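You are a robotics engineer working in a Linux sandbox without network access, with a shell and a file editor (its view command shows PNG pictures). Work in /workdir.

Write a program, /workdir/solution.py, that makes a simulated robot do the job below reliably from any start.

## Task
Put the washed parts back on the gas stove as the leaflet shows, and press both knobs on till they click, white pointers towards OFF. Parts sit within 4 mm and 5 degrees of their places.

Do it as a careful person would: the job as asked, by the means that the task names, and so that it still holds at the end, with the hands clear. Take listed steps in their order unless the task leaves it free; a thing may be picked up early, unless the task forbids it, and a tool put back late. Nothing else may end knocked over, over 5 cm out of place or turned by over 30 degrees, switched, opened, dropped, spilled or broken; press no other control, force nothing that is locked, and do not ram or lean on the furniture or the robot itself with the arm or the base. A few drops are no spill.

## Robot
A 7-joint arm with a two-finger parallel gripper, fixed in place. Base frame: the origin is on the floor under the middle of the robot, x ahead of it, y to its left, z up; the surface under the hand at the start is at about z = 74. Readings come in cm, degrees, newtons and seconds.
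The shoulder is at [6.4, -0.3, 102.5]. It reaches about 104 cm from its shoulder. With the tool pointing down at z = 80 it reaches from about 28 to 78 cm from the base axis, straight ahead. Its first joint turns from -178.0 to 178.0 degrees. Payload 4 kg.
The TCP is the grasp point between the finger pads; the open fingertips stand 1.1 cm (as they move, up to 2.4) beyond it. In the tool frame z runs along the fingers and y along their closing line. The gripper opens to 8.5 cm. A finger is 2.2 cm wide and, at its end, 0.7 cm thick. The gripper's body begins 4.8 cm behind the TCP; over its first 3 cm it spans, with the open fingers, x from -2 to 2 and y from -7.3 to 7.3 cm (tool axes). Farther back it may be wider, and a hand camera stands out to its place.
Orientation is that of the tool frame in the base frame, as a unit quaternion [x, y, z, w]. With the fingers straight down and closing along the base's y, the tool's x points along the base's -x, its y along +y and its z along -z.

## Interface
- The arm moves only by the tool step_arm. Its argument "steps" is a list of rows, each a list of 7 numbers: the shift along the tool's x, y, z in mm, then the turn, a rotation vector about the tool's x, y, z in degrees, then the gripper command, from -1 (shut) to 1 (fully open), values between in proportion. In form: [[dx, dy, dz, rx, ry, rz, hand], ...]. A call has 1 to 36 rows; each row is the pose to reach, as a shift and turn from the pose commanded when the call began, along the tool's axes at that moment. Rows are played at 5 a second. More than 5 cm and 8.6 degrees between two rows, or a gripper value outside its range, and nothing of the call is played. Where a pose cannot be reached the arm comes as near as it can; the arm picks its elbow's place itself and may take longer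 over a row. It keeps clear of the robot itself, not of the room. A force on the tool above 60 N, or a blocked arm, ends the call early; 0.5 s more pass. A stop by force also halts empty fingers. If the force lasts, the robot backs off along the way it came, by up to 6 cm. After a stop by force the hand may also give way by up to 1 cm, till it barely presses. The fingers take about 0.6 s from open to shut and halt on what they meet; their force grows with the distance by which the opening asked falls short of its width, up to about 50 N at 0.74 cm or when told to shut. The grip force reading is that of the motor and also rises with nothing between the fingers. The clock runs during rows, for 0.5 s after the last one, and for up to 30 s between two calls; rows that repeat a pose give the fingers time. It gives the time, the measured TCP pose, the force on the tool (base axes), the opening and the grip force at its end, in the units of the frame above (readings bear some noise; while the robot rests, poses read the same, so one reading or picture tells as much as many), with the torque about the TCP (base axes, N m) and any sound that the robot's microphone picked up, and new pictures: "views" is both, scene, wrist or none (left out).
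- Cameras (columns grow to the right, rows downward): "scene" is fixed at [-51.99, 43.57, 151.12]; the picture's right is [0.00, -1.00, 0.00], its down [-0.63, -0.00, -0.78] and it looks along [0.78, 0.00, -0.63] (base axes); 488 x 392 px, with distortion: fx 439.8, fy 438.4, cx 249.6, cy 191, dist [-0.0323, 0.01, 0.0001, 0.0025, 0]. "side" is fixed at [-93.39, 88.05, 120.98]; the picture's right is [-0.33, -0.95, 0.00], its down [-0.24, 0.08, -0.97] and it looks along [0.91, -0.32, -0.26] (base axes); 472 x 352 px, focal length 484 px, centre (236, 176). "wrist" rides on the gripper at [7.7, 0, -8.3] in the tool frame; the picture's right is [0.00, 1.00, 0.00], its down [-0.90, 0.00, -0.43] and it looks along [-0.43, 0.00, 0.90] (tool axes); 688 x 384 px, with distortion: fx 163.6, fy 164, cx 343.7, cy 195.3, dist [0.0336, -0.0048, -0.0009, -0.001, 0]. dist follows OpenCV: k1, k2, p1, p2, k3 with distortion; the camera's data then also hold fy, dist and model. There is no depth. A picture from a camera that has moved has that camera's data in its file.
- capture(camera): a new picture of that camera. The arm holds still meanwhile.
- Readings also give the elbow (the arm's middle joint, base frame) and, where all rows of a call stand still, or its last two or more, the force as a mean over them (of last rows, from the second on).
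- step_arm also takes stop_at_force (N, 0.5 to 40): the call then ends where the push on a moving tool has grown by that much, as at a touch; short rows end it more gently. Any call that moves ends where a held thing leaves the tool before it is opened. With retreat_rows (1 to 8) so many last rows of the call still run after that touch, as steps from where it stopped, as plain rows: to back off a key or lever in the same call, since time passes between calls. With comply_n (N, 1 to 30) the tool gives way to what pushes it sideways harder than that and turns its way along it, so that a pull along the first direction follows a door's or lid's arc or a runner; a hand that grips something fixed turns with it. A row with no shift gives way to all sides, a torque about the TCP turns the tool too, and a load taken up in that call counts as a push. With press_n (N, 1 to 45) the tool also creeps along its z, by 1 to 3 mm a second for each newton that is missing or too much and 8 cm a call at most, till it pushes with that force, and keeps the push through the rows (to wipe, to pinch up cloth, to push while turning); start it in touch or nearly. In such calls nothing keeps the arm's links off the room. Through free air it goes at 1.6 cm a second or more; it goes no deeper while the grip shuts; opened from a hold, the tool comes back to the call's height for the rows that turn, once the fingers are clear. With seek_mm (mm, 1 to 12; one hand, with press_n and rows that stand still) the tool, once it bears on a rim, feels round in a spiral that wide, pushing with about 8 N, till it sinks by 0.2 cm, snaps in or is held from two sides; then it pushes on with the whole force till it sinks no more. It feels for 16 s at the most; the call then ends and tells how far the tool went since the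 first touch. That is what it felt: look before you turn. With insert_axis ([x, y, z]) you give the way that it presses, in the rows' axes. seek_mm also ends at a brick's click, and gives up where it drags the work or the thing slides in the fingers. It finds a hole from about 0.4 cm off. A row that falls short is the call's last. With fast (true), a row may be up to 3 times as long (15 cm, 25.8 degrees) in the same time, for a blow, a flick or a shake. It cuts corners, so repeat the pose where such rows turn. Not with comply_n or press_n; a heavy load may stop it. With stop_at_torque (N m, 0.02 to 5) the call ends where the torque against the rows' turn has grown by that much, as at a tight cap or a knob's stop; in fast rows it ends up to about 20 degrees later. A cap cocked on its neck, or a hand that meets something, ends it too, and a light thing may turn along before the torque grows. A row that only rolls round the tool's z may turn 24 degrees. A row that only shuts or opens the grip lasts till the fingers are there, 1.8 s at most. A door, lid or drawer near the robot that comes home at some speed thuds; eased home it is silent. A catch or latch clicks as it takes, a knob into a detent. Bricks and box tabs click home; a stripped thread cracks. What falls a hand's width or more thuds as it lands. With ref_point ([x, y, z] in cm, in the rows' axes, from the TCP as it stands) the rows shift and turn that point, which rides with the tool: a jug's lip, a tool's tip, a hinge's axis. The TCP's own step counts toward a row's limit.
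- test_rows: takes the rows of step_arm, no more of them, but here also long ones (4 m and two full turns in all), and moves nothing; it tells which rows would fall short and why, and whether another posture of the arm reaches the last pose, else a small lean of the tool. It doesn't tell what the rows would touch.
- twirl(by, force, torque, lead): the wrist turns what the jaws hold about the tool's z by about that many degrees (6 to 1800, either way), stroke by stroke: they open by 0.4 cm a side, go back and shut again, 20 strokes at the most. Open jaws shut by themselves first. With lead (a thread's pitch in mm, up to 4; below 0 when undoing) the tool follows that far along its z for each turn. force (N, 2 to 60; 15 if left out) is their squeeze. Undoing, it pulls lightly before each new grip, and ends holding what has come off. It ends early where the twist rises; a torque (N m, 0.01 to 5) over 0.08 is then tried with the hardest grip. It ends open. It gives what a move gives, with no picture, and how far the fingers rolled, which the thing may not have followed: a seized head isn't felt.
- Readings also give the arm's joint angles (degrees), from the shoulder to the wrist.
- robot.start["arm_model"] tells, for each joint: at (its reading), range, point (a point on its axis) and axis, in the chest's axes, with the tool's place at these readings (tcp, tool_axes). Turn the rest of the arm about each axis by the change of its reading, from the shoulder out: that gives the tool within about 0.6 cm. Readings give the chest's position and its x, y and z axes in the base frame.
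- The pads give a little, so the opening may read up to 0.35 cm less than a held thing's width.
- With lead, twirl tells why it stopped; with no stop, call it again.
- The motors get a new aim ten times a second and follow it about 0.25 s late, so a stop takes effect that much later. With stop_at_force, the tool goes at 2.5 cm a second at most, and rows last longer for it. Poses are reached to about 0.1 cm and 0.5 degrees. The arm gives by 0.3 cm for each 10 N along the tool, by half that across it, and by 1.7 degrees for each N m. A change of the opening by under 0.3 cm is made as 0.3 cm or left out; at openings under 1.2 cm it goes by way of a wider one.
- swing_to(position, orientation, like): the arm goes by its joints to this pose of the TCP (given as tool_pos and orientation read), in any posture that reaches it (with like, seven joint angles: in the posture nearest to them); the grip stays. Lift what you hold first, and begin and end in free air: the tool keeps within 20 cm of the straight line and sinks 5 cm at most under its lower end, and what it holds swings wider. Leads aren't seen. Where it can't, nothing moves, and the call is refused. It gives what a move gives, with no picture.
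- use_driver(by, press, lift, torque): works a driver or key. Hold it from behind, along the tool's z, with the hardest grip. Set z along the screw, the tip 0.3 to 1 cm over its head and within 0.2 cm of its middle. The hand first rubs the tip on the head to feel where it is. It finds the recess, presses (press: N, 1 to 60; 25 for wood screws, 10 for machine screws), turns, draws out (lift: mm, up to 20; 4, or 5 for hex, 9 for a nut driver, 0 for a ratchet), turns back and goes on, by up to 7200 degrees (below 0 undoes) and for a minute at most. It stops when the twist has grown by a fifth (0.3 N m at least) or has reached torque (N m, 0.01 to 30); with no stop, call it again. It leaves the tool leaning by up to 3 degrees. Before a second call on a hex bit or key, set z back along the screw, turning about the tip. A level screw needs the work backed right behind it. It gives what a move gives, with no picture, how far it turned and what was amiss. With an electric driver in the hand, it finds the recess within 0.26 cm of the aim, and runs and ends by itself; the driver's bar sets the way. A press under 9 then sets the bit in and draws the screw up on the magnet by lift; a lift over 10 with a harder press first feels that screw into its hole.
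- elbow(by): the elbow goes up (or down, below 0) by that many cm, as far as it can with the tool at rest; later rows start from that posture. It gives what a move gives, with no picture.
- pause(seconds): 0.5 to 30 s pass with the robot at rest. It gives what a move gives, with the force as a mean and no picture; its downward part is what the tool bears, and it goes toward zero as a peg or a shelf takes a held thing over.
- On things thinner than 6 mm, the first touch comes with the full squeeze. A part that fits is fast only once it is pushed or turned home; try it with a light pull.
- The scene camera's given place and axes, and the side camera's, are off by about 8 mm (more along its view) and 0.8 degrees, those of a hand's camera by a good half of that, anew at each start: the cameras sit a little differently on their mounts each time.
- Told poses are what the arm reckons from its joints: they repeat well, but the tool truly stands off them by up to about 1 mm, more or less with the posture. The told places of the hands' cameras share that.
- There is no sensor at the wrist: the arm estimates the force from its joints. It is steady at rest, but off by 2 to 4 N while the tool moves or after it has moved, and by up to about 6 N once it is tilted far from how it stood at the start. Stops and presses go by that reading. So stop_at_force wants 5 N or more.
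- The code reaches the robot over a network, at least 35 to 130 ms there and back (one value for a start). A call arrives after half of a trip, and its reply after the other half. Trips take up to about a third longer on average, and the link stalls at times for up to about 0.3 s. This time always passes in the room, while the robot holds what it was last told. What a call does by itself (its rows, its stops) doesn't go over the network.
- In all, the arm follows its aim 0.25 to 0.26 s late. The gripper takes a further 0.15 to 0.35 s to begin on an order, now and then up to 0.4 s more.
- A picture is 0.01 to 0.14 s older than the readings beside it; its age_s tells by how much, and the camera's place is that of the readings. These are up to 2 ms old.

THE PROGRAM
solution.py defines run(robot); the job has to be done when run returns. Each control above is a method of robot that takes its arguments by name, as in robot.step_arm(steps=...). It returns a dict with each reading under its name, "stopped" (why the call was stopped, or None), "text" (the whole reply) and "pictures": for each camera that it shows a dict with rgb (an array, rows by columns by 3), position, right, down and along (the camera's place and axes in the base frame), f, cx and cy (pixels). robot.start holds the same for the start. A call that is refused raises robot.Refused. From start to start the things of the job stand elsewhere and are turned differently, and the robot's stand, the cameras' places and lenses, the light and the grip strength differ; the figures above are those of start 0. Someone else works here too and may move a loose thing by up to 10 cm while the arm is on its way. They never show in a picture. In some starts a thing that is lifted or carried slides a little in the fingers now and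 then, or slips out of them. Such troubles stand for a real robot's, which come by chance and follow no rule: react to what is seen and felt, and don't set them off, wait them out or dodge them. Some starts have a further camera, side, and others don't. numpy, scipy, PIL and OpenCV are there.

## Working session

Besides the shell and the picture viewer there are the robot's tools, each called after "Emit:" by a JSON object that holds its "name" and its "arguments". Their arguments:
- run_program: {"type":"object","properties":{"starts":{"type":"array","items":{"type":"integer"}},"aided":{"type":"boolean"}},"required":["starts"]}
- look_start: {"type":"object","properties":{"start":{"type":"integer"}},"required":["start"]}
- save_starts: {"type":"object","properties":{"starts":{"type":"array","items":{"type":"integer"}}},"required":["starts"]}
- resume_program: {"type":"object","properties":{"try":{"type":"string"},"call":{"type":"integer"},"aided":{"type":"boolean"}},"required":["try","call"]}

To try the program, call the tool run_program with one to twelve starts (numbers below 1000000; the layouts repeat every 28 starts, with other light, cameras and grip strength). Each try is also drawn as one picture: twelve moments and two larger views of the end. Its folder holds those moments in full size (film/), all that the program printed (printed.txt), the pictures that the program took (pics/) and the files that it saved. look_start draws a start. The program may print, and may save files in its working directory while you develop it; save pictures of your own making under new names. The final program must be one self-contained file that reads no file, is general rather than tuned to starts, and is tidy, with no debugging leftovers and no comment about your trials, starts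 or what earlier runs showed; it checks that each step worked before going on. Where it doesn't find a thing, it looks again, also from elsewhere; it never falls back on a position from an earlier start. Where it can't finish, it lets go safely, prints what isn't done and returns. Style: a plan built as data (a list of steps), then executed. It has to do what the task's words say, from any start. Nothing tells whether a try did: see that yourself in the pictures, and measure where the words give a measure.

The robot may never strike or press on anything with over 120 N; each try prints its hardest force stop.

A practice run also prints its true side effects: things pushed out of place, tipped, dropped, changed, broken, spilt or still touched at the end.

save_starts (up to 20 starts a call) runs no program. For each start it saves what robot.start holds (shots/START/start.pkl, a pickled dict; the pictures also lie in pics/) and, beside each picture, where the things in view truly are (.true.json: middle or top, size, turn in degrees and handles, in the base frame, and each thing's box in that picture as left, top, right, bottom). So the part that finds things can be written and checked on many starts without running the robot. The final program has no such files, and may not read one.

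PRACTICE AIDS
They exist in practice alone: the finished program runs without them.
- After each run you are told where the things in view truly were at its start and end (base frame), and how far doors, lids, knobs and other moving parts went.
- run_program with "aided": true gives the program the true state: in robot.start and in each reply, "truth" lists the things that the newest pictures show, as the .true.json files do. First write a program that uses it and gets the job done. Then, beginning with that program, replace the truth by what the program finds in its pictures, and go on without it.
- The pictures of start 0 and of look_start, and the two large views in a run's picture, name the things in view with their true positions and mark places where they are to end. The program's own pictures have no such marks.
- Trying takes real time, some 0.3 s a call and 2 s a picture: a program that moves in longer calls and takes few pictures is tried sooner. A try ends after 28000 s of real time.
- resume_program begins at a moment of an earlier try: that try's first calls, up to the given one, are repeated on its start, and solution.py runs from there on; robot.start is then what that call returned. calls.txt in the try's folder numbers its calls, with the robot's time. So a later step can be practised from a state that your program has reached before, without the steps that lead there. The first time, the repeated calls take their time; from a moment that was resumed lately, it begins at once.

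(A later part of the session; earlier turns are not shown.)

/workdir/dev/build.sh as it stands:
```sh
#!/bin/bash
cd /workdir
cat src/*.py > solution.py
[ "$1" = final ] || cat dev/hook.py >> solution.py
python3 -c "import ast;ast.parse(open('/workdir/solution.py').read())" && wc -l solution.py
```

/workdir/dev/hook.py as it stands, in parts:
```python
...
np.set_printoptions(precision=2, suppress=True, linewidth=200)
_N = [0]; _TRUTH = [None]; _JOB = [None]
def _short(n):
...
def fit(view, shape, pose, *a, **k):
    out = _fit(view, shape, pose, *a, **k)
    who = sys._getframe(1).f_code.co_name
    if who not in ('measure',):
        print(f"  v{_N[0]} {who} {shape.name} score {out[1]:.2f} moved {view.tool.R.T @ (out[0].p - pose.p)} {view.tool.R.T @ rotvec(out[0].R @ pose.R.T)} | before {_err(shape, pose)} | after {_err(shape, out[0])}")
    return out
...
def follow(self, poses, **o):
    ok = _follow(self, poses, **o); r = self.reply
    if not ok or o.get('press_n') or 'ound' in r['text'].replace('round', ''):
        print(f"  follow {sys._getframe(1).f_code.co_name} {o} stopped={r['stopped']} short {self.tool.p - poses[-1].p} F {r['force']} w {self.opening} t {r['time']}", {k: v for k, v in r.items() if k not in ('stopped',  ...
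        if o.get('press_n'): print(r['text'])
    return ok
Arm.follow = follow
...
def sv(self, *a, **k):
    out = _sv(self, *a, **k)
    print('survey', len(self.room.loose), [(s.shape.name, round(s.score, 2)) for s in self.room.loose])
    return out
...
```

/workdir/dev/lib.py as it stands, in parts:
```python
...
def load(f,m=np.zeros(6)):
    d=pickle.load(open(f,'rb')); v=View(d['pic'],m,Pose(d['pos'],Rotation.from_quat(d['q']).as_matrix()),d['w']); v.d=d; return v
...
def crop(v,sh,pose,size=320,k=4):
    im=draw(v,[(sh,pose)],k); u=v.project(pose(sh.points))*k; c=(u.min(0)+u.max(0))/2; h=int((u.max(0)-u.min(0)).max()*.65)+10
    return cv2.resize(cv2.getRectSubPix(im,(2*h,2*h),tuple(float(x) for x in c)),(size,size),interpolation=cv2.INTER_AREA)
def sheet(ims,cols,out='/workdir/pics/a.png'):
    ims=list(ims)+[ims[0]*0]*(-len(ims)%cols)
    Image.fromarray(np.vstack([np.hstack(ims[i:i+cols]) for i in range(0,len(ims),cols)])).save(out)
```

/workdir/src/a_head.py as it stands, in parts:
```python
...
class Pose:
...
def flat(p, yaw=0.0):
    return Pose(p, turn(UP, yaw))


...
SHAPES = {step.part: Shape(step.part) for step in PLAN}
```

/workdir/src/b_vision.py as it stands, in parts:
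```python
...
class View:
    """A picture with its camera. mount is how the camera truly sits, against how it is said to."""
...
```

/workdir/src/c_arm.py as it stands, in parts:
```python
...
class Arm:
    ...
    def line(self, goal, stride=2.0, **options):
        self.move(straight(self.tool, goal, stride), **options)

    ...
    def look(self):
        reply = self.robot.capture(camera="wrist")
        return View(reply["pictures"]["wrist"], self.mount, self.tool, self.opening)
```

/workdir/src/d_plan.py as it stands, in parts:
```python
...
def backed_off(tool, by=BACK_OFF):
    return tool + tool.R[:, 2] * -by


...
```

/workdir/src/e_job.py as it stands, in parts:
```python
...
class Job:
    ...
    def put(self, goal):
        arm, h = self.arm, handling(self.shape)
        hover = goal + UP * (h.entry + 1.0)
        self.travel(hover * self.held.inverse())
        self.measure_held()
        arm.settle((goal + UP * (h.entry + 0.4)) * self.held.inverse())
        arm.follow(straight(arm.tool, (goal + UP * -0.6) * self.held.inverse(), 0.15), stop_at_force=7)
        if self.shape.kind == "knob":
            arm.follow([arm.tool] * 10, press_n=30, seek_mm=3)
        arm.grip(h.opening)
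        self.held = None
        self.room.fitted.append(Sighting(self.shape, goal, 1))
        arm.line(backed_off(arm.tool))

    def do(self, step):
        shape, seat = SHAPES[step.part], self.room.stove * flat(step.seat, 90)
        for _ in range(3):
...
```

```bash
cd /workdir && cut -c1-260 runs/008_start4/printed.txt
```

```text
mount [-0.44  0.15 -0.01 -0.16 -0.13  0.07] stove [62.69  1.62 81.75] -88.76 [([61.8, 1.6, 78.8], -89.0)] [61.76  1.6  81.75]
survey 12 [('large support', np.float32(0.93)), ('knob', np.float32(1.04)), ('small tray', np.float32(1.01)), ('large ring', np.float32(1.12)), ('small cup', np.float32(1.05)), ('large cup', np.float32(1.01)), ('small ring', np.float32(1.0)), ('large cap', np.
== left drip tray t=83.7 joints [-19.6, 40.2, 28.1, 61.6, -21.1, 67.3, 12.5]
  v22 take large tray score 0.49 moved [0.01 0.02 0.01] [0. 0. 0.] | before err [ 0.03 -0.02 -0.  ] tilt 0.0/0 yaw 0.0 | after err [ 0.02 -0.04 -0.  ] tilt 0.0/0 yaw 0.0
  grip w 0.48 f 36.8 tilt 19
  v23 measure_held large tray score 0.47 moved [ 0.16  0.01 -0.12] [-1.43  0.62 -0.56] | before err [-0.15  0.07 -0.21] tilt 0.0/2 yaw 0.0 | after err [-0.07 -0.06 -0.09] tilt 1.5/2 yaw 0.0
  v24 measure_held large tray score 0.48 moved [-0.02  0.06 -0.01] [-1.33 -0.67 -0.28] | before err [-0.01 -0.13 -0.09] tilt 0.2/1 yaw 0.0 | after err [-0.02 -0.16 -0.06] tilt 1.5/1 yaw 0.0
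  follow put {'stop_at_force': 7} stopped=stopped in row 19: the force on the tool changed by as much as was asked; the commanded pose now lies on the row's line, as far along as the tool got short [-0.01 -0.02  0.5 ] F [-0.6, -2.0, -1.2] w 0.48 t 120.0 {"join
  release at [-13.49   0.01  -0.1 ] tilt 0.1 yaw -179.8
== right drip tray t=122.6 joints [42.6, 49.3, 24.9, 65.2, -2.6, 71.0, -9.1]
  v26 take small tray score 0.03 moved [-0.08  0.45 -0.15] [0. 0. 0.] | before err [-5.14  3.29 -0.  ] tilt 0.0/0 yaw 0.0 | after err [-4.77  2.98 -0.  ] tilt 0.0/0 yaw 0.0
right drip tray: it is no longer where it was seen
  v29 take small tray score 0.56 moved [ 0.03  0.02 -0.01] [0. 0. 0.] | before err [-0.03 -0.13 -0.  ] tilt 0.0/0 yaw 0.0 | after err [ 0.01 -0.11 -0.  ] tilt 0.0/0 yaw 0.0
  grip w 0.59 f 38.9 tilt 19
  v30 measure_held small tray score 0.53 moved [-0.1   0.09 -0.05] [ 0.7  -1.14 -0.32] | before err [-0.1   0.05 -0.11] tilt 0.0/1 yaw 0.0 | after err [-0.06 -0.08 -0.09] tilt 1.2/1 yaw 0.0
  v31 measure_held small tray score 0.53 moved [ 0.09 -0.01  0.01] [ 0.75  1.56 -0.04] | before err [-0.03 -0.01 -0.04] tilt 0.3/1 yaw 0.0 | after err [ 0.04 -0.03 -0.05] tilt 1.8/1 yaw 0.0
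  follow put {'stop_at_force': 7} stopped=stopped in row 19: the force on the tool changed by as much as was asked; the commanded pose now lies on the row's line, as far along as the tool got short [0.03 0.02 0.52] F [0.6, -2.4, -0.7] w 0.59 t 168.1 {"joints a
  release at [13.46 -0.01 -0.07] tilt 0.2 yaw 15.2
== left burner cup t=170.7 joints [-21.9, 49.0, 13.4, 64.3, -27.5, 76.1, 26.1]
  v33 take large cup score 0.53 moved [ 0.    0.01 -0.  ] [0. 0. 0.] | before err [-0.03  0.02 -0.  ] tilt 0.0/0 yaw 0.0 | after err [-0.03  0.01 -0.  ] tilt 0.0/0 yaw 0.0
  grip w 5.96 f 39.2 tilt 0
  v34 measure_held large cup score 0.51 moved [-0.07  0.09  0.07] [ 0.28 -0.48 -0.37] | before err [-0.1   0.07  0.03] tilt 0.0/0 yaw 0.0 | after err [-0.14 -0.04 -0.04] tilt 0.6/0 yaw 0.0
  v35 measure_held large cup score 0.53 moved [-0.03  0.04  0.04] [ 0.16 -0.37 -0.28] | before err [-0.12 -0.07 -0.11] tilt 0.2/1 yaw 0.0 | after err [-0.12 -0.12 -0.15] tilt 0.2/1 yaw 0.0
  follow put {'stop_at_force': 7} stopped=stopped in row 13: the force on the tool changed by as much as was asked; the commanded pose now lies on the row's line, as far along as the tool got short [-0.01 -0.01  0.45] F [0.7, -1.3, 0.2] w 5.96 t 199.5 {"joints
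  release at [-13.5   -0.03   0.75] tilt 0.3 yaw 90.0
== right burner cup t=201.8 joints [20.2, 44.1, 10.6, 69.3, -8.2, 66.8, 1.5]
  v37 take small cup score 0.50 moved [0.04 0.04 0.  ] [0. 0. 0.] | before err [-0.04 -0.02 -0.  ] tilt 0.0/0 yaw 0.0 | after err [ 0.   -0.05 -0.  ] tilt 0.0/0 yaw 0.0
  grip w 4.75 f 39.1 tilt 0
  v38 measure_held small cup score 0.51 moved [-0.08  0.02  0.14] [0.35 0.42 0.07] | before err [-0.07  0.01 -0.04] tilt 0.0/0 yaw 0.0 | after err [-0.15 -0.02 -0.18] tilt 0.5/0 yaw 0.0
  v39 measure_held small cup score 0.49 moved [-0.11  0.    0.03] [-0.09 -1.49 -0.05] | before err [-0.1  -0.   -0.17] tilt 0.1/0 yaw 0.0 | after err [-0.17  0.01 -0.19] tilt 1.4/0 yaw 0.0
  follow put {'stop_at_force': 7} stopped=stopped in row 13: the force on the tool changed by as much as was asked; the commanded pose now lies on the row's line, as far along as the tool got short [-0.03 -0.02  0.39] F [-0.8, -0.5, -0.6] w 4.75 t 231.6 {"join
  release at [13.53 -0.04  0.69] tilt 0.2 yaw 75.0
== left brass ring t=233.9 joints [-3.1, 43.6, 16.9, 70.7, -12.6, 66.4, 6.6]
  v41 take large ring score 0.62 moved [ 0.05 -0.   -0.  ] [0. 0. 0.] | before err [-0.09  0.05 -0.  ] tilt 0.0/0 yaw 0.0 | after err [-0.04  0.04 -0.  ] tilt 0.0/0 yaw 0.0
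  grip w 6.71 f 39.9 tilt 0
  v42 measure_held large ring score 0.64 moved [-0.06  0.03 -0.02] [ 0.24 -0.16 -0.21] | before err [ 0.06  0.01 -0.03] tilt 0.1/0 yaw 0.0 | after err [-0.01 -0.   -0.01] tilt 0.4/0 yaw 0.0
  v43 measure_held large ring score 0.59 moved [-0.01 -0.01  0.09] [ 0.13 -0.57  0.04] | before err [-0.11 -0.07  0.09] tilt 0.4/1 yaw 0.0 | after err [-0.12 -0.06 -0.  ] tilt 0.2/1 yaw 0.0
  follow put {'stop_at_force': 7} stopped=stopped in row 11: the force on the tool changed by as much as was asked; the commanded pose now lies on the row's line, as far along as the tool got short [0.05 0.01 0.5 ] F [-1.1, -1.6, 1.2] w 6.71 t 262.2 {"joints a
  release at [-13.51   0.04   2.6 ] tilt 0.2 yaw 120.0
== right brass ring t=264.7 joints [20.3, 43.4, 10.2, 68.5, -7.1, 68.3, 0.9]
  v45 take small ring score 0.60 moved [0.01 0.02 0.  ] [0. 0. 0.] | before err [-0.08 -0.05 -0.  ] tilt 0.0/0 yaw 0.0 | after err [-0.06 -0.06 -0.  ] tilt 0.0/0 yaw 0.0
  grip w 5.39 f 39.5 tilt 0
  v46 measure_held small ring score 0.51 moved [ 0.06 -0.09  0.04] [-0.09  0.17 -1.43] | before err [-0.08 -0.12  0.01] tilt 0.0/1 yaw 0.0 | after err [-0.08 -0.01 -0.03] tilt 0.2/1 yaw 0.0
  v47 measure_held small ring score 0.63 moved [-0.04  0.03  0.01] [ 0.61 -0.47 -0.03] | before err [-0.1   0.04 -0.06] tilt 0.2/1 yaw 0.0 | after err [-0.14  0.01 -0.08] tilt 0.6/1 yaw 0.0
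  release at [13.51  0.03  2.59] tilt 0.1 yaw 45.1
== left burner cap t=292.6 joints [-3.0, 43.9, 17.5, 68.7, -12.8, 69.1, 5.3]
  v49 take large cap score 0.76 moved [-0.09  0.01 -0.  ] [0. 0. 0.] | before err [-0.07 -0.05 -0.03] tilt 0.0/0 yaw 0.0 | after err [-0.13 -0.12 -0.03] tilt 0.0/0 yaw 0.0
  grip w 5.76 f 39.0 tilt 0
  v50 measure_held large cap score 0.78 moved [-0.02  0.06  0.03] [-0.02 -1.74 -0.36] | before err [-0.14 -0.11 -0.04] tilt 0.2/0 yaw 0.0 | after err [-0.09 -0.15 -0.06] tilt 1.8/0 yaw 0.0
  v51 measure_held large cap score 0.53 moved [ 0.06  0.   -0.05] [-0.22  0.16 -0.13] | before err [-0.12 -0.08 -0.  ] tilt 0.2/2 yaw 0.0 | after err [-0.07 -0.07  0.05] tilt 0.4/2 yaw 0.0
  follow put {'stop_at_force': 7} stopped=stopped in row 11: the force on the tool changed by as much as was asked; the commanded pose now lies on the row's line, as far along as the tool got short [0.03 0.01 0.53] F [0.1, -1.8, 0.3] w 5.76 t 320.9 {"joints al
  release at [-13.5    0.03   3.83] tilt 0.2 yaw 60.0
== right burner cap t=323.2 joints [20.0, 41.5, 10.1, 69.0, -7.3, 68.6, 1.2]
  v53 take small cap score 0.69 moved [-0.1   0.02  0.  ] [0. 0. 0.] | before err [ 0.02  0.02 -0.03] tilt 0.0/0 yaw 0.0 | after err [-0.07  0.06 -0.03] tilt 0.0/0 yaw 0.0
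  grip w 4.55 f 39.2 tilt 0
  v54 measure_held small cap score 0.79 moved [-0.1   0.07  0.12] [-0.44 -3.17 -0.04] | before err [-0.05  0.09 -0.06] tilt 0.0/0 yaw 0.0 | after err [-0.13  0.06 -0.17] tilt 3.2/0 yaw 0.0
  v55 measure_held small cap score 0.41 moved [-0.04  0.04  0.04] [-0.77 -0.74 -1.11] | before err [-0.12  0.01 -0.11] tilt 0.2/3 yaw 0.0 | after err [-0.15 -0.   -0.16] tilt 0.9/3 yaw 0.0
  follow put {'stop_at_force': 7} stopped=stopped in row 11: the force on the tool changed by as much as was asked; the commanded pose now lies on the row's line, as far along as the tool got short [0.03 0.03 0.42] F [-0.4, -1.5, 1.2] w 4.55 t 351.6 {"joints a
  release at [13.45  0.02  3.72] tilt 0.4 yaw 105.1
== left pan support t=354.0 joints [-3.3, 39.9, 17.4, 72.6, -13.7, 65.9, 6.9]
  v57 take large support score 0.47 moved [ 0.   -0.01 -0.  ] [0.   0.   0.06] | before err [ 0.02 -0.06 -0.  ] tilt 0.0/0 yaw -0.1 | after err [ 0.02 -0.06 -0.  ] tilt 0.0/0 yaw -0.2
  grip w 0.4 f 36.6 tilt 0
  v58 measure_held large support score 0.54 moved [-0.11  0.    0.21] [ 0.19 -0.34 -0.13] | before err [ 0.02 -0.01 -0.01] tilt 0.1/0 yaw -0.3 | after err [-0.07 -0.02 -0.22] tilt 0.5/0 yaw -0.2
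  v59 measure_held large support score 0.41 moved [ 0.05 -0.   -0.03] [-0.13  0.18 -0.22] | before err [-0.03 -0.07 -0.18] tilt 0.2/0 yaw -0.2 | after err [ 0.01 -0.06 -0.15] tilt 0.4/0 yaw 0.0
  follow put {'stop_at_force': 7} stopped=stopped in row 17: the force on the tool changed by as much as was asked; the commanded pose now lies on the row's line, as far along as the tool got short [ 0.03 -0.04  0.47] F [0.5, -1.4, -2.6] w 0.4 t 386.5 {"joints
  release at [-13.48   0.    -0.14] tilt 0.2 yaw 90.3
== right pan support t=389.0 joints [23.4, 35.6, 12.6, 77.9, -7.8, 67.4, -8.7]
  v61 take small support score 0.46 moved [-0.01  0.06 -0.  ] [0.   0.   0.05] | before err [ 0.02  0.   -0.  ] tilt 0.0/0 yaw 0.5 | after err [-0.04 -0.01 -0.  ] tilt 0.0/0 yaw 0.4
  grip w 0.4 f 36.6 tilt 0
  v62 measure_held small support score 0.55 moved [-0.06  0.04  0.19] [-0.03 -0.29 -0.06] | before err [-0.04 -0.01 -0.01] tilt 0.2/0 yaw -0.6 | after err [-0.09  0.02 -0.19] tilt 0.5/0 yaw -0.5
  v63 measure_held small support score 0.41 moved [ 0.04 -0.01 -0.04] [-0.11  0.2  -0.13] | before err [-0.03 -0.09 -0.22] tilt 0.2/0 yaw -0.0 | after err [-0.   -0.08 -0.18] tilt 0.5/0 yaw 0.1
  follow put {'stop_at_force': 7} stopped=stopped in row 18: the force on the tool changed by as much as was asked; the commanded pose now lies on the row's line, as far along as the tool got short [ 0.01 -0.04  0.5 ] F [-0.5, -1.9, -1.7] w 0.4 t 422.7 {"joint
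  release at [13.58  0.03 -0.09] tilt 0.2 yaw 179.9
== left knob t=425.4 joints [-4.6, 35.8, 14.6, 77.8, -9.1, 67.3, 21.0]
  v65 take knob score 0.60 moved [ 0.01 -0.03  0.  ] [-0.   -0.   -0.08] | before err [ 0.01 -0.06 -0.  ] tilt 0.0/0 yaw 90.8 | after err [-0.02 -0.06 -0.  ] tilt 0.0/0 yaw 90.9
  grip w 3.32 f 39.3 tilt 0
  v66 measure_held knob score 0.59 moved [-0.19 -0.1   0.32] [-0.78  1.49  0.61] | before err [0.11 0.   0.04] tilt 0.1/0 yaw 91.1 | after err [ 0.13 -0.25 -0.28] tilt 1.8/0 yaw 90.5
  v67 measure_held knob score 0.52 moved [ 0.    0.1  -0.03] [-0.5  -0.75  0.12] | before err [-0.09  0.18 -0.29] tilt 0.2/2 yaw 91.1 | after err [-0.16  0.12 -0.26] tilt 1.0/2 yaw 91.0
  follow put {'stop_at_force': 7} stopped=stopped in row 8: the force on the tool changed by as much as was asked; the commanded pose now lies on the row's line, as far along as the tool got short [-0.03  0.03  1.44] F [-0.3, -0.7, -1.1] w 3.32 t 462.6 {"joint
  follow put {'press_n': 30, 'seek_mm': 3} stopped=stopped in row 10: it sank and bears again, or is held from two sides; the commanded pose is now the measured one short [-0.21  0.16 -1.1 ] F [0.5, 0.0, -0.5] w 3.32 t 473.2 {'mean force': [-0.27, -0.31, 7.24]
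time: 473.2
tool_pos: [50.63, 5.6, 84.79]
orientation: [0.874, -0.486, 0.011, -0.011]
force: [0.5, 0.0, -0.5]
mean force: [-0.27, -0.31, 7.24]
ft_torque: [0.11, 0.29, 0.17]
gripper_width: 3.32
grasp_force: 39.6
joint angles: [22.9, 32.8, 23.5, 104.8, -18.5, 44.3, -48.0]
elbow: [27.38, 8.39, 137.71]
joints allow a turn about the tool's z of: [170.0, -300.0]
the tool went since the first touch: [-0.12, 0.05, -0.2]
chest position: [0.0, -0.0, 102.48]
chest axes: [[1.0, 0.0, 0.0], [0.0, 1.0, 0.0], [0.0, 0.0, 1.0]]
heard: snap
stopped in row 10: it sank and bears again, or is held from two sides; the commanded pose is now the measured one
  release at [ -4.36 -12.03  -0.17] tilt 1.5 yaw 89.9
== right knob t=475.8 joints [24.3, 28.5, 25.2, 103.0, -16.0, 49.6, -50.0]
  v69 take knob score 0.62 moved [-0.08  0.06  0.  ] [ 0.   -0.    0.59] | before err [ 0.04  0.01 -0.  ] tilt 0.0/0 yaw 90.5 | after err [-0.05 -0.02 -0.  ] tilt 0.0/0 yaw 89.9
  grip w 3.28 f 39.6 tilt 0
  v70 measure_held knob score 0.61 moved [-0.22  0.04  0.26] [-0.09  0.38  0.29] | before err [-0.04  0.02 -0.04] tilt 0.0/0 yaw 89.9 | after err [-0.27  0.05 -0.3 ] tilt 0.4/0 yaw 89.6
  v71 measure_held knob score 0.55 moved [-0.12 -0.02  0.14] [ 0.24 -1.27 -0.38] | before err [-0.24  0.09 -0.32] tilt 0.3/0 yaw 89.0 | after err [-0.31  0.16 -0.46] tilt 1.0/0 yaw 89.4
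  follow put {'stop_at_force': 7} stopped=stopped in row 10: the force on the tool changed by as much as was asked; the commanded pose now lies on the row's line, as far along as the tool got short [-0.02  0.01  1.43] F [-1.0, -0.6, -0.3] w 3.28 t 507.3 {"join
  follow put {'press_n': 30, 'seek_mm': 3} stopped=stopped in row 10: it sank and bears again, or is held from two sides; the commanded pose is now the measured one short [-0.28  0.21 -1.25] F [1.1, -0.2, 0.2] w 3.28 t 512.7 {'mean force': [-0.62, -1.09, 7.78]
time: 512.7
tool_pos: [50.85, -2.77, 84.75]
orientation: [0.942, -0.336, 0.01, -0.001]
force: [1.1, -0.2, 0.2]
mean force: [-0.62, -1.09, 7.78]
ft_torque: [0.11, 0.03, 0.21]
gripper_width: 3.28
grasp_force: 39.9
joint angles: [9.8, 32.6, 19.5, 104.2, -14.7, 44.3, -22.1]
elbow: [28.6, 3.29, 137.8]
joints allow a turn about the tool's z of: [200.0, -270.0]
the tool went since the first touch: [-0.29, 0.19, -1.24]
chest position: [0.0, -0.0, 102.48]
chest axes: [[1.0, 0.0, 0.0], [0.0, 1.0, 0.0], [0.0, 0.0, 1.0]]
heard: snap
stopped in row 10: it sank and bears again, or is held from two sides; the commanded pose is now the measured one
  release at [  3.94 -12.13  -0.32] tilt 0.9 yaw 89.5
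```

View /workdir/runs/008_start4/film.png

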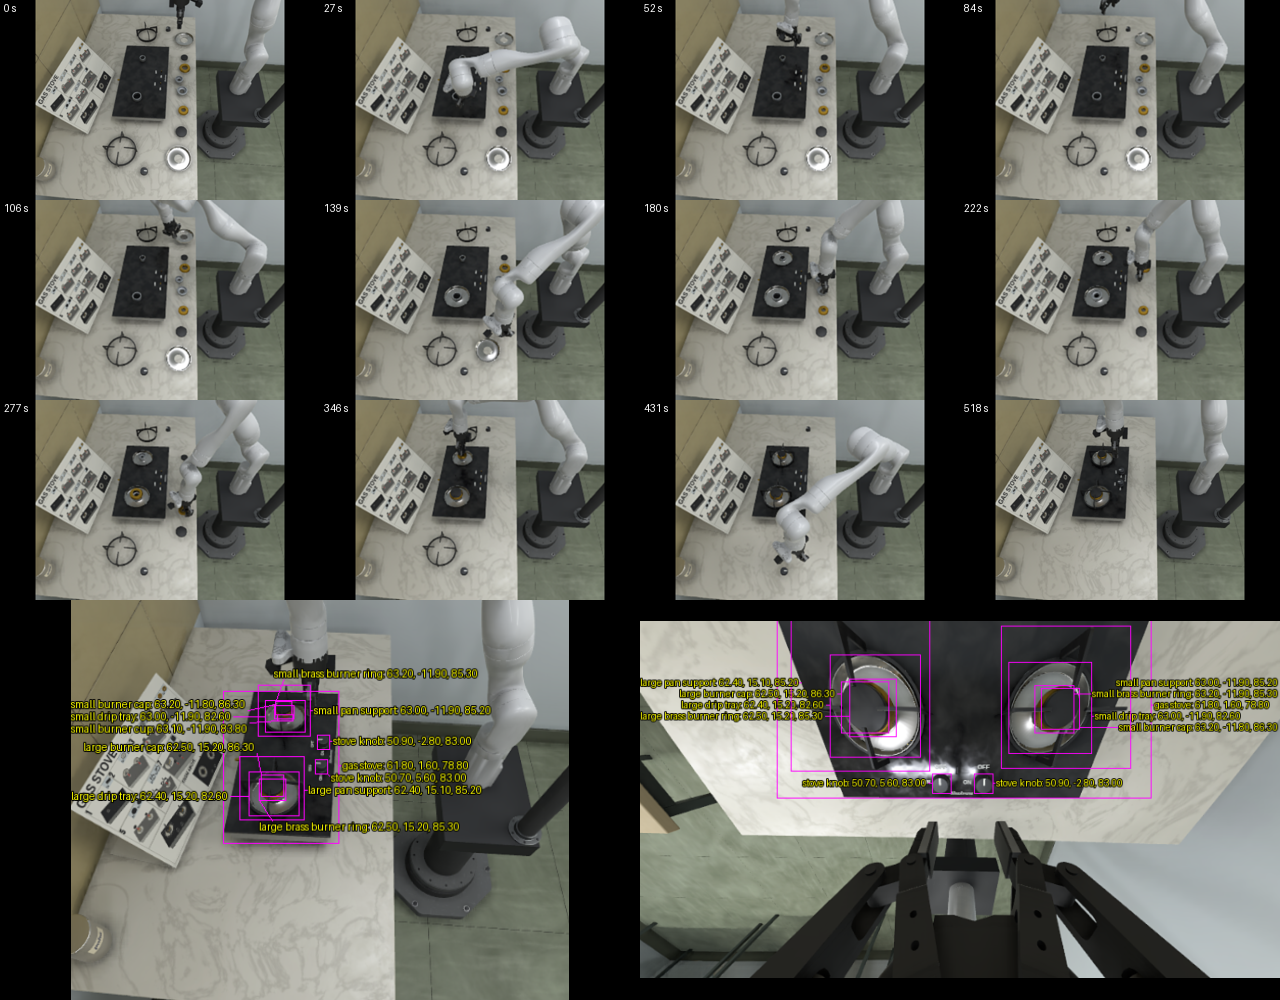

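```bash
cd /workdir && cat >> dev/lib.py <<'EOF'
def loadv(f):
    d=pickle.load(open(f,'rb')); v=View(d['pic'],d['mount'],Pose(d['pos'],Rotation.from_quat(d['q']).as_matrix()),d['w']); v.d=d
    v.held=d['held'] and Pose(*d['held']); v.stove=d['stove'] and flat(*d['stove']); v.shape=d['shape'] and SHAPES[d['shape']]; return v
def vfile(run,n): return glob.glob(f'/workdir/runs/{run}/v{n:03d}_*.pkl')[0]
EOF
cat > /tmp/t3.py <<'EOF'
exec(open('/workdir/dev/lib.py').read())
ims=[]
for n in (34,38,42,50,54,58,66,70):
    v=loadv(vfile('008_start4',n)); ims.append(crop(v,v.shape,v.tool*v.held,400,6))
sheet(ims,4)
EOF
python3 /tmp/t3.py
```

```text
(no output)
```

View /workdir/pics/a.png

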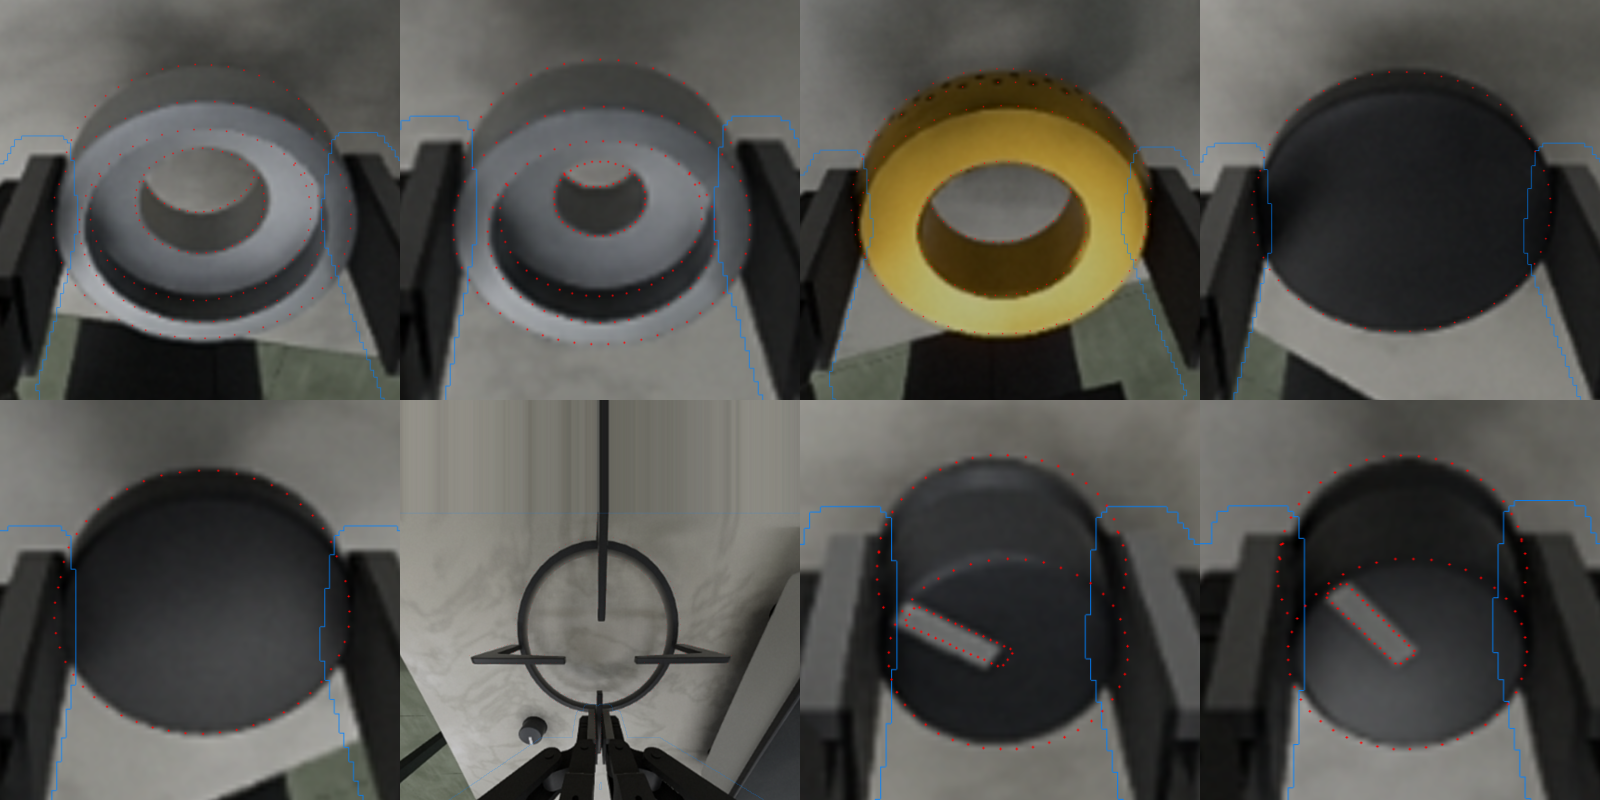

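```bash
cd /workdir && python3 - <<'EOF'
s=open('dev/hook.py').read()
s=s.replace("_N = [0];","""_LOG = open('log.txt', 'w'); _print = print
def print(*a, **k):
    _print(*a, file=_LOG, flush=True)
    if sys._getframe(1).f_code.co_firstlineno < _HOOK: _print(*a)
_HOOK = sys._getframe().f_lineno
_N = [0];""")
s=s.replace("        if o.get('press_n'): print(r['text'])\n","")
s=s.replace("if not ok or o.get('press_n') or 'ound' in r['text'].replace('round', ''):","if not ok or o.get('press_n') or 'heard' in r:")
s=s.replace("stopped={r['stopped']}","stopped={(r['stopped'] or '')[:70]}")
s=s.replace("if k not in ('stopped',","if not k.startswith(('stopped', 'joints')) and k not in ('stopped',")
s=s.replace("round(s.score, 2)","round(float(s.score), 2)")
open('dev/hook.py','w').write(s)
s=open('src/e_job.py').read()
s=s.replace("""        arm.line(backed_off(arm.tool))

    def do""","""        arm.line(backed_off(arm.tool))
        fit(arm.look(), self.shape, goal, (0.2, 0.2, 0.2, 3, 3, 2))

    def do""")
open('src/e_job.py','w').write(s)
EOF
dev/build.sh
```

```text
1052 solution.py
```

Emit:
{"name": "run_program", "arguments": {"starts": [0,1,2,3,5,6], "aided": true}}

```text
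start 0: the program ran to its end; ended at 517 s after 314 calls; force stops 0; side effects: none; picture: runs/009_start0/film.png
truly, at the start (base frame, cm): gas stove middle [47.5, 54.7, 78.8], turned -44.0 degrees; large drip tray middle [63.1, 15.0, 74.8], turned -25.0 degrees; large burner cup middle [23.7, 38.2, 75.2], turned 33.0 degrees; large brass burner ring middle [42.9, 31.3, 74.9], turned -136.0 degrees; large burner cap middle [14.2, 54.3, 74.8], turned -60.0 degrees; large pan support middle [20.4, 82.2, 77.4], turned -110.0 degrees; small drip tray middle [7.1, 64.1, 74.8], turned -45.0 degrees; small burner cup middle [34.3, 28.9, 75.2], turned -125.0 degrees; small brass burner ring middle [18.1, 45.1, 74.9], turned -27.0 degrees; small burner cap middle [45.6, 21.8, 74.8], turned 152.0 degrees; small pan support middle [86.8, 30.1, 77.4], turned 2.0 degrees; stove knob middle [0.6, 78.7, 75.1], turned 70.0 degrees; stove knob middle [74.2, 2.7, 75.1], turned -119.0 degrees
truly, at the end (base frame, cm): gas stove middle [47.5, 54.7, 78.8], turned -44.0 degrees; large drip tray middle [38.5, 64.8, 82.6], turned -10.0 degrees; large burner cup middle [38.5, 64.9, 83.8], turned 34.0 degrees; large brass burner ring middle [38.5, 64.9, 85.3], turned -104.0 degrees; large burner cap middle [38.5, 64.9, 86.3], turned -74.0 degrees; large pan support middle [38.5, 64.8, 85.2], turned -134.0 degrees; small drip tray middle [57.8, 46.0, 82.6], turned -74.0 degrees; small burner cup middle [57.9, 46.0, 83.8], turned -124.0 degrees; small brass burner ring middle [57.9, 46.0, 85.3], turned -56.0 degrees; small burner cap middle [57.8, 46.0, 86.3], turned 168.0 degrees; small pan support middle [57.8, 45.9, 85.2], turned 45.0 degrees; stove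 knob middle [36.9, 49.9, 83.1], turned -44.0 degrees; stove knob middle [42.8, 44.0, 83.0], turned -42.0 degrees

start 1: the program ran to its end; ended at 921 s after 462 calls; force stops 0; side effects: none; picture: runs/009_start1/film.png
truly, at the start (base frame, cm): gas stove middle [52.4, 38.1, 78.8], turned -45.0 degrees; large drip tray middle [66.3, 1.3, 74.8], turned -67.0 degrees; large burner cup middle [29.2, 23.8, 75.2], turned 151.0 degrees; large brass burner ring middle [44.3, 9.0, 74.9], turned -41.0 degrees; large burner cap middle [8.4, 44.2, 74.8], turned -38.0 degrees; large pan support middle [28.4, 67.7, 77.4], turned -36.0 degrees; small drip tray middle [0.2, 59.4, 74.8], turned 130.0 degrees; small burner cup middle [35.5, 17.5, 75.2], turned -90.0 degrees; small brass burner ring middle [22.8, 35.3, 74.9], turned 103.0 degrees; small burner cap middle [49.5, 0.0, 74.8], turned -46.0 degrees; small pan support middle [86.8, 15.0, 77.4], turned 82.0 degrees; stove knob middle [15.5, 57.1, 75.1], turned -106.0 degrees; stove knob middle [83.1, -9.2, 75.1], turned 6.0 degrees
truly, at the end (base frame, cm): gas stove middle [52.4, 38.1, 78.8], turned -45.0 degrees; large drip tray middle [43.6, 48.4, 82.6], turned -37.0 degrees; large burner cup middle [43.6, 48.5, 83.8], turned 154.0 degrees; large brass burner ring middle [43.6, 48.5, 85.3], turned 9.0 degrees; large burner cap middle [43.5, 48.5, 86.3], turned -69.0 degrees; large pan support middle [28.4, 67.7, 77.4], turned -36.0 degrees; small drip tray middle [62.6, 29.2, 82.6], turned 57.0 degrees; small burner cup middle [62.6, 29.2, 83.8], turned -90.0 degrees; small brass burner ring middle [62.6, 29.2, 85.3], turned 75.0 degrees; small burner cap middle [62.6, 29.2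, 86.3], turned -14.0 degrees; small pan support middle [62.5, 29.1, 85.2], turned 134.0 degrees; stove knob middle [41.6, 33.4, 83.0], turned -43.0 degrees; stove knob middle [79.7, -8.6, 75.1], turned 139.0 degrees
left pan support: it was not found
left pan support: it was not found
left pan support: it was not found
right knob: the arm was held up on its way
right knob: it was not found
right knob: it was not found

start 2: the program ran to its end; ended at 598 s after 340 calls; force stops 0; side effects: none; picture: runs/009_start2/film.png
truly, at the start (base frame, cm): gas stove middle [44.7, 50.0, 78.8], turned -47.0 degrees; large drip tray middle [59.5, 3.7, 74.8], turned -118.0 degrees; large burner cup middle [20.2, 35.0, 75.2], turned -21.0 degrees; large brass burner ring middle [37.4, 25.4, 74.9], turned 49.0 degrees; large burner cap middle [8.9, 53.4, 74.8], turned -73.0 degrees; large pan support middle [27.4, 86.2, 77.4], turned -113.0 degrees; small drip tray middle [1.1, 67.8, 74.8], turned 128.0 degrees; small burner cup middle [31.5, 32.2, 75.2], turned 174.0 degrees; small brass burner ring middle [20.6, 46.2, 74.9], turned -47.0 degrees; small burner cap middle [46.4, 13.7, 74.8], turned -90.0 degrees; small pan support middle [67.5, 23.7, 77.4], turned -45.0 degrees; stove knob middle [14.6, 73.1, 75.1], turned 162.0 degrees; stove knob middle [80.7, 13.9, 75.1], turned 4.0 degrees
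truly, at the end (base frame, cm): gas stove middle [44.7, 50.0, 78.8], turned -47.0 degrees; large drip tray middle [36.1, 60.5, 82.6], turned -72.0 degrees; large burner cup middle [36.1, 60.6, 83.8], turned -23.0 degrees; large brass burner ring middle [36.1, 60.6, 85.3], turned 78.0 degrees; large burner cap middle [36.1, 60.6, 86.3], turned -109.0 degrees; large pan support middle [36.1, 60.6, 85.2], turned -137.0 degrees; small drip tray middle [54.6, 41.0, 82.6], turned 81.0 degrees; small burner cup middle [54.7, 40.9, 83.8], turned 158.0 degrees; small brass burner ring middle [54.7, 40.9, 85.3], turned -78.0 degrees; small burner cap middle [54.7, 41.0, 86.3], turned -71.0 degrees; small pan support middle [54.6, 41.0, 85.2], turned -46.0 degrees; stove knob middle [33.8, 45.6, 83.1], turned -48.0 degrees; stove knob middle [39.6, 39.5, 83.1], turned -48.0 degrees
left pan support: the arm was held up on its way

start 3: the program ran to its end; ended at 499 s after 310 calls; force stops 0; side effects: none; picture: runs/009_start3/film.png
truly, at the start (base frame, cm): gas stove middle [54.1, 44.4, 78.8], turned -43.0 degrees; large drip tray middle [68.9, 2.9, 74.8], turned 94.0 degrees; large burner cup middle [37.5, 28.7, 75.2], turned -126.0 degrees; large brass burner ring middle [46.7, 12.0, 74.9], turned -135.0 degrees; large burner cap middle [19.4, 44.0, 74.8], turned -57.0 degrees; large pan support middle [27.0, 76.8, 77.4], turned -94.0 degrees; small drip tray middle [14.4, 55.0, 74.8], turned 43.0 degrees; small burner cup middle [42.5, 18.7, 75.2], turned 38.0 degrees; small brass burner ring middle [30.8, 36.3, 74.9], turned 132.0 degrees; small burner cap middle [51.7, 4.9, 74.8], turned -56.0 degrees; small pan support middle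 [86.8, 21.0, 77.4], turned -25.0 degrees; stove knob middle [8.7, 64.7, 75.1], turned -103.0 degrees; stove knob middle [78.0, -10.8, 75.1], turned 0.0 degrees
truly, at the end (base frame, cm): gas stove middle [54.1, 44.4, 78.8], turned -43.0 degrees; large drip tray middle [44.9, 54.3, 82.6], turned 126.0 degrees; large burner cup middle [44.8, 54.4, 83.8], turned -108.0 degrees; large brass burner ring middle [44.9, 54.3, 85.3], turned -112.0 degrees; large burner cap middle [44.8, 54.3, 86.3], turned -69.0 degrees; large pan support middle [44.8, 54.3, 85.2], turned -133.0 degrees; small drip tray middle [64.6, 35.9, 82.6], turned 12.0 degrees; small burner cup middle [64.7, 35.9, 83.8], turned 85.0 degrees; small brass burner ring middle [64.7, 35.9, 85.3], turned 107.0 degrees; small burner cap middle [64.7, 36.0, 86.3], turned -39.0 degrees; small pan support middle [64.6, 35.9, 85.2], turned 47.0 degrees; stove knob middle [43.6, 39.2, 83.0], turned -40.0 degrees; stove knob middle [49.7, 33.5, 83.0], turned -44.0 degrees

start 5: the program ran to its end; ended at 657 s after 363 calls; force stops 0; side effects: none; picture: runs/009_start5/film.png
truly, at the start (base frame, cm): gas stove middle [46.0, 40.7, 78.8], turned -46.0 degrees; large drip tray middle [65.5, -1.3, 74.8], turned -45.0 degrees; large burner cup middle [28.6, 29.5, 75.2], turned -141.0 degrees; large brass burner ring middle [40.4, 13.6, 74.9], turned -75.0 degrees; large burner cap middle [11.5, 40.9, 74.8], turned -52.0 degrees; large pan support middle [23.1, 67.1, 77.4], turned -45.0 degrees; small drip tray middle [4.0, 56.1, 74.8], turned 32.0 degrees; small burner cup middle [30.9, 18.6, 75.2], turned -37.0 degrees; small brass burner ring middle [21.1, 35.7, 74.9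], turned -67.0 degrees; small burner cap middle [53.2, 5.3, 74.8], turned -39.0 degrees; small pan support middle [80.4, 10.7, 77.4], turned 83.0 degrees; stove knob middle [8.8, 75.8, 75.1], turned -67.0 degrees; stove knob middle [65.1, 16.3, 75.1], turned -14.0 degrees
truly, at the end (base frame, cm): gas stove middle [46.0, 40.7, 78.8], turned -46.0 degrees; large drip tray middle [37.2, 51.1, 82.6], turned 28.0 degrees; large burner cup middle [37.2, 51.1, 83.8], turned -127.0 degrees; large brass burner ring middle [37.3, 51.0, 85.3], turned -28.0 degrees; large burner cap middle [37.3, 51.1, 86.3], turned -69.0 degrees; large pan support middle [37.3, 51.1, 85.2], turned -45.0 degrees; small drip tray middle [56.1, 31.8, 82.6], turned 2.0 degrees; small burner cup middle [56.2, 31.8, 83.8], turned -37.0 degrees; small brass burner ring middle [56.2, 31.8, 85.3], turned -98.0 degrees; small burner cap middle [56.3, 31.8, 86.3], turned -11.0 degrees; small pan support middle [56.1, 31.8, 85.2], turned 134.0 degrees; stove knob middle [41.1, 30.0, 83.0], turned -43.0 degrees; stove knob middle [35.3, 36.0, 83.1], turned -46.0 degrees
left pan support: it was not found

start 6: the program ran to its end; ended at 696 s after 410 calls; force stops 0; side effects: none; picture: runs/009_start6/film.png
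truly, at the start (base frame, cm): gas stove middle [42.3, 55.7, 78.8], turned -45.0 degrees; large drip tray middle [41.6, 15.9, 74.8], turned 39.0 degrees; large burner cup middle [18.1, 39.5, 75.2], turned -34.0 degrees; large brass burner ring middle [34.9, 29.0, 74.9], turned -47.0 degrees; large burner cap middle [9.8, 56.7, 74.8], turned -12.0 degrees; large pan support middle [15.6, 80.9, 77.4], turned -41.0 degrees; small drip tray middle [0.2, 65.1, 74.8], turned 130.0 degrees; small burner cup middle [26.0, 31.0, 75.2], turned -40.0 degrees; small brass burner ring middle [21.7, 48.3, 74.9], turned -51.0 degrees; small burner cap middle [30.8, 21.9, 74.8], turned -42.0 degrees; small pan support middle [72.1, 34.3, 77.4], turned -62.0 degrees; stove knob middle [-12.0, 72.0, 75.1], turned 13.0 degrees; stove knob middle [70.0, 16.3, 75.1], turned 153.0 degrees
truly, at the end (base frame, cm): gas stove middle [42.3, 55.7, 78.8], turned -45.0 degrees; large drip tray middle [33.5, 66.0, 82.6], turned 124.0 degrees; large burner cup middle [33.4, 66.0, 83.8], turned -36.0 degrees; large brass burner ring middle [33.5, 66.0, 85.3], turned -17.0 degrees; large burner cap middle [33.5, 66.0, 86.3], turned -28.0 degrees; large pan support middle [33.5, 66.0, 85.2], turned -45.0 degrees; small drip tray middle [52.5, 46.8, 82.6], turned 73.0 degrees; small burner cup middle [23.9, 38.1, 75.2], turned 69.0 degrees; small brass burner ring middle [52.6, 46.9, 84.5], turned -82.0 degrees; small burner cap middle [52.6, 46.9, 85.5], turned -39.0 degrees; small pan support middle [52.5, 46.7, 85.2], turned -46.0 degrees; stove knob middle [31.5, 51.0, 83.0], turned -46.0 degrees; stove knob middle [37.4, 45.0, 83.0], turned -46.0 degrees
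right drip tray: the arm was held up on its way
right burner cup: the arm was held up on its way
right burner cup: the arm was held up on its way
right burner cup: it is no longer where it was seen
left brass ring: the arm was held up on its way
```

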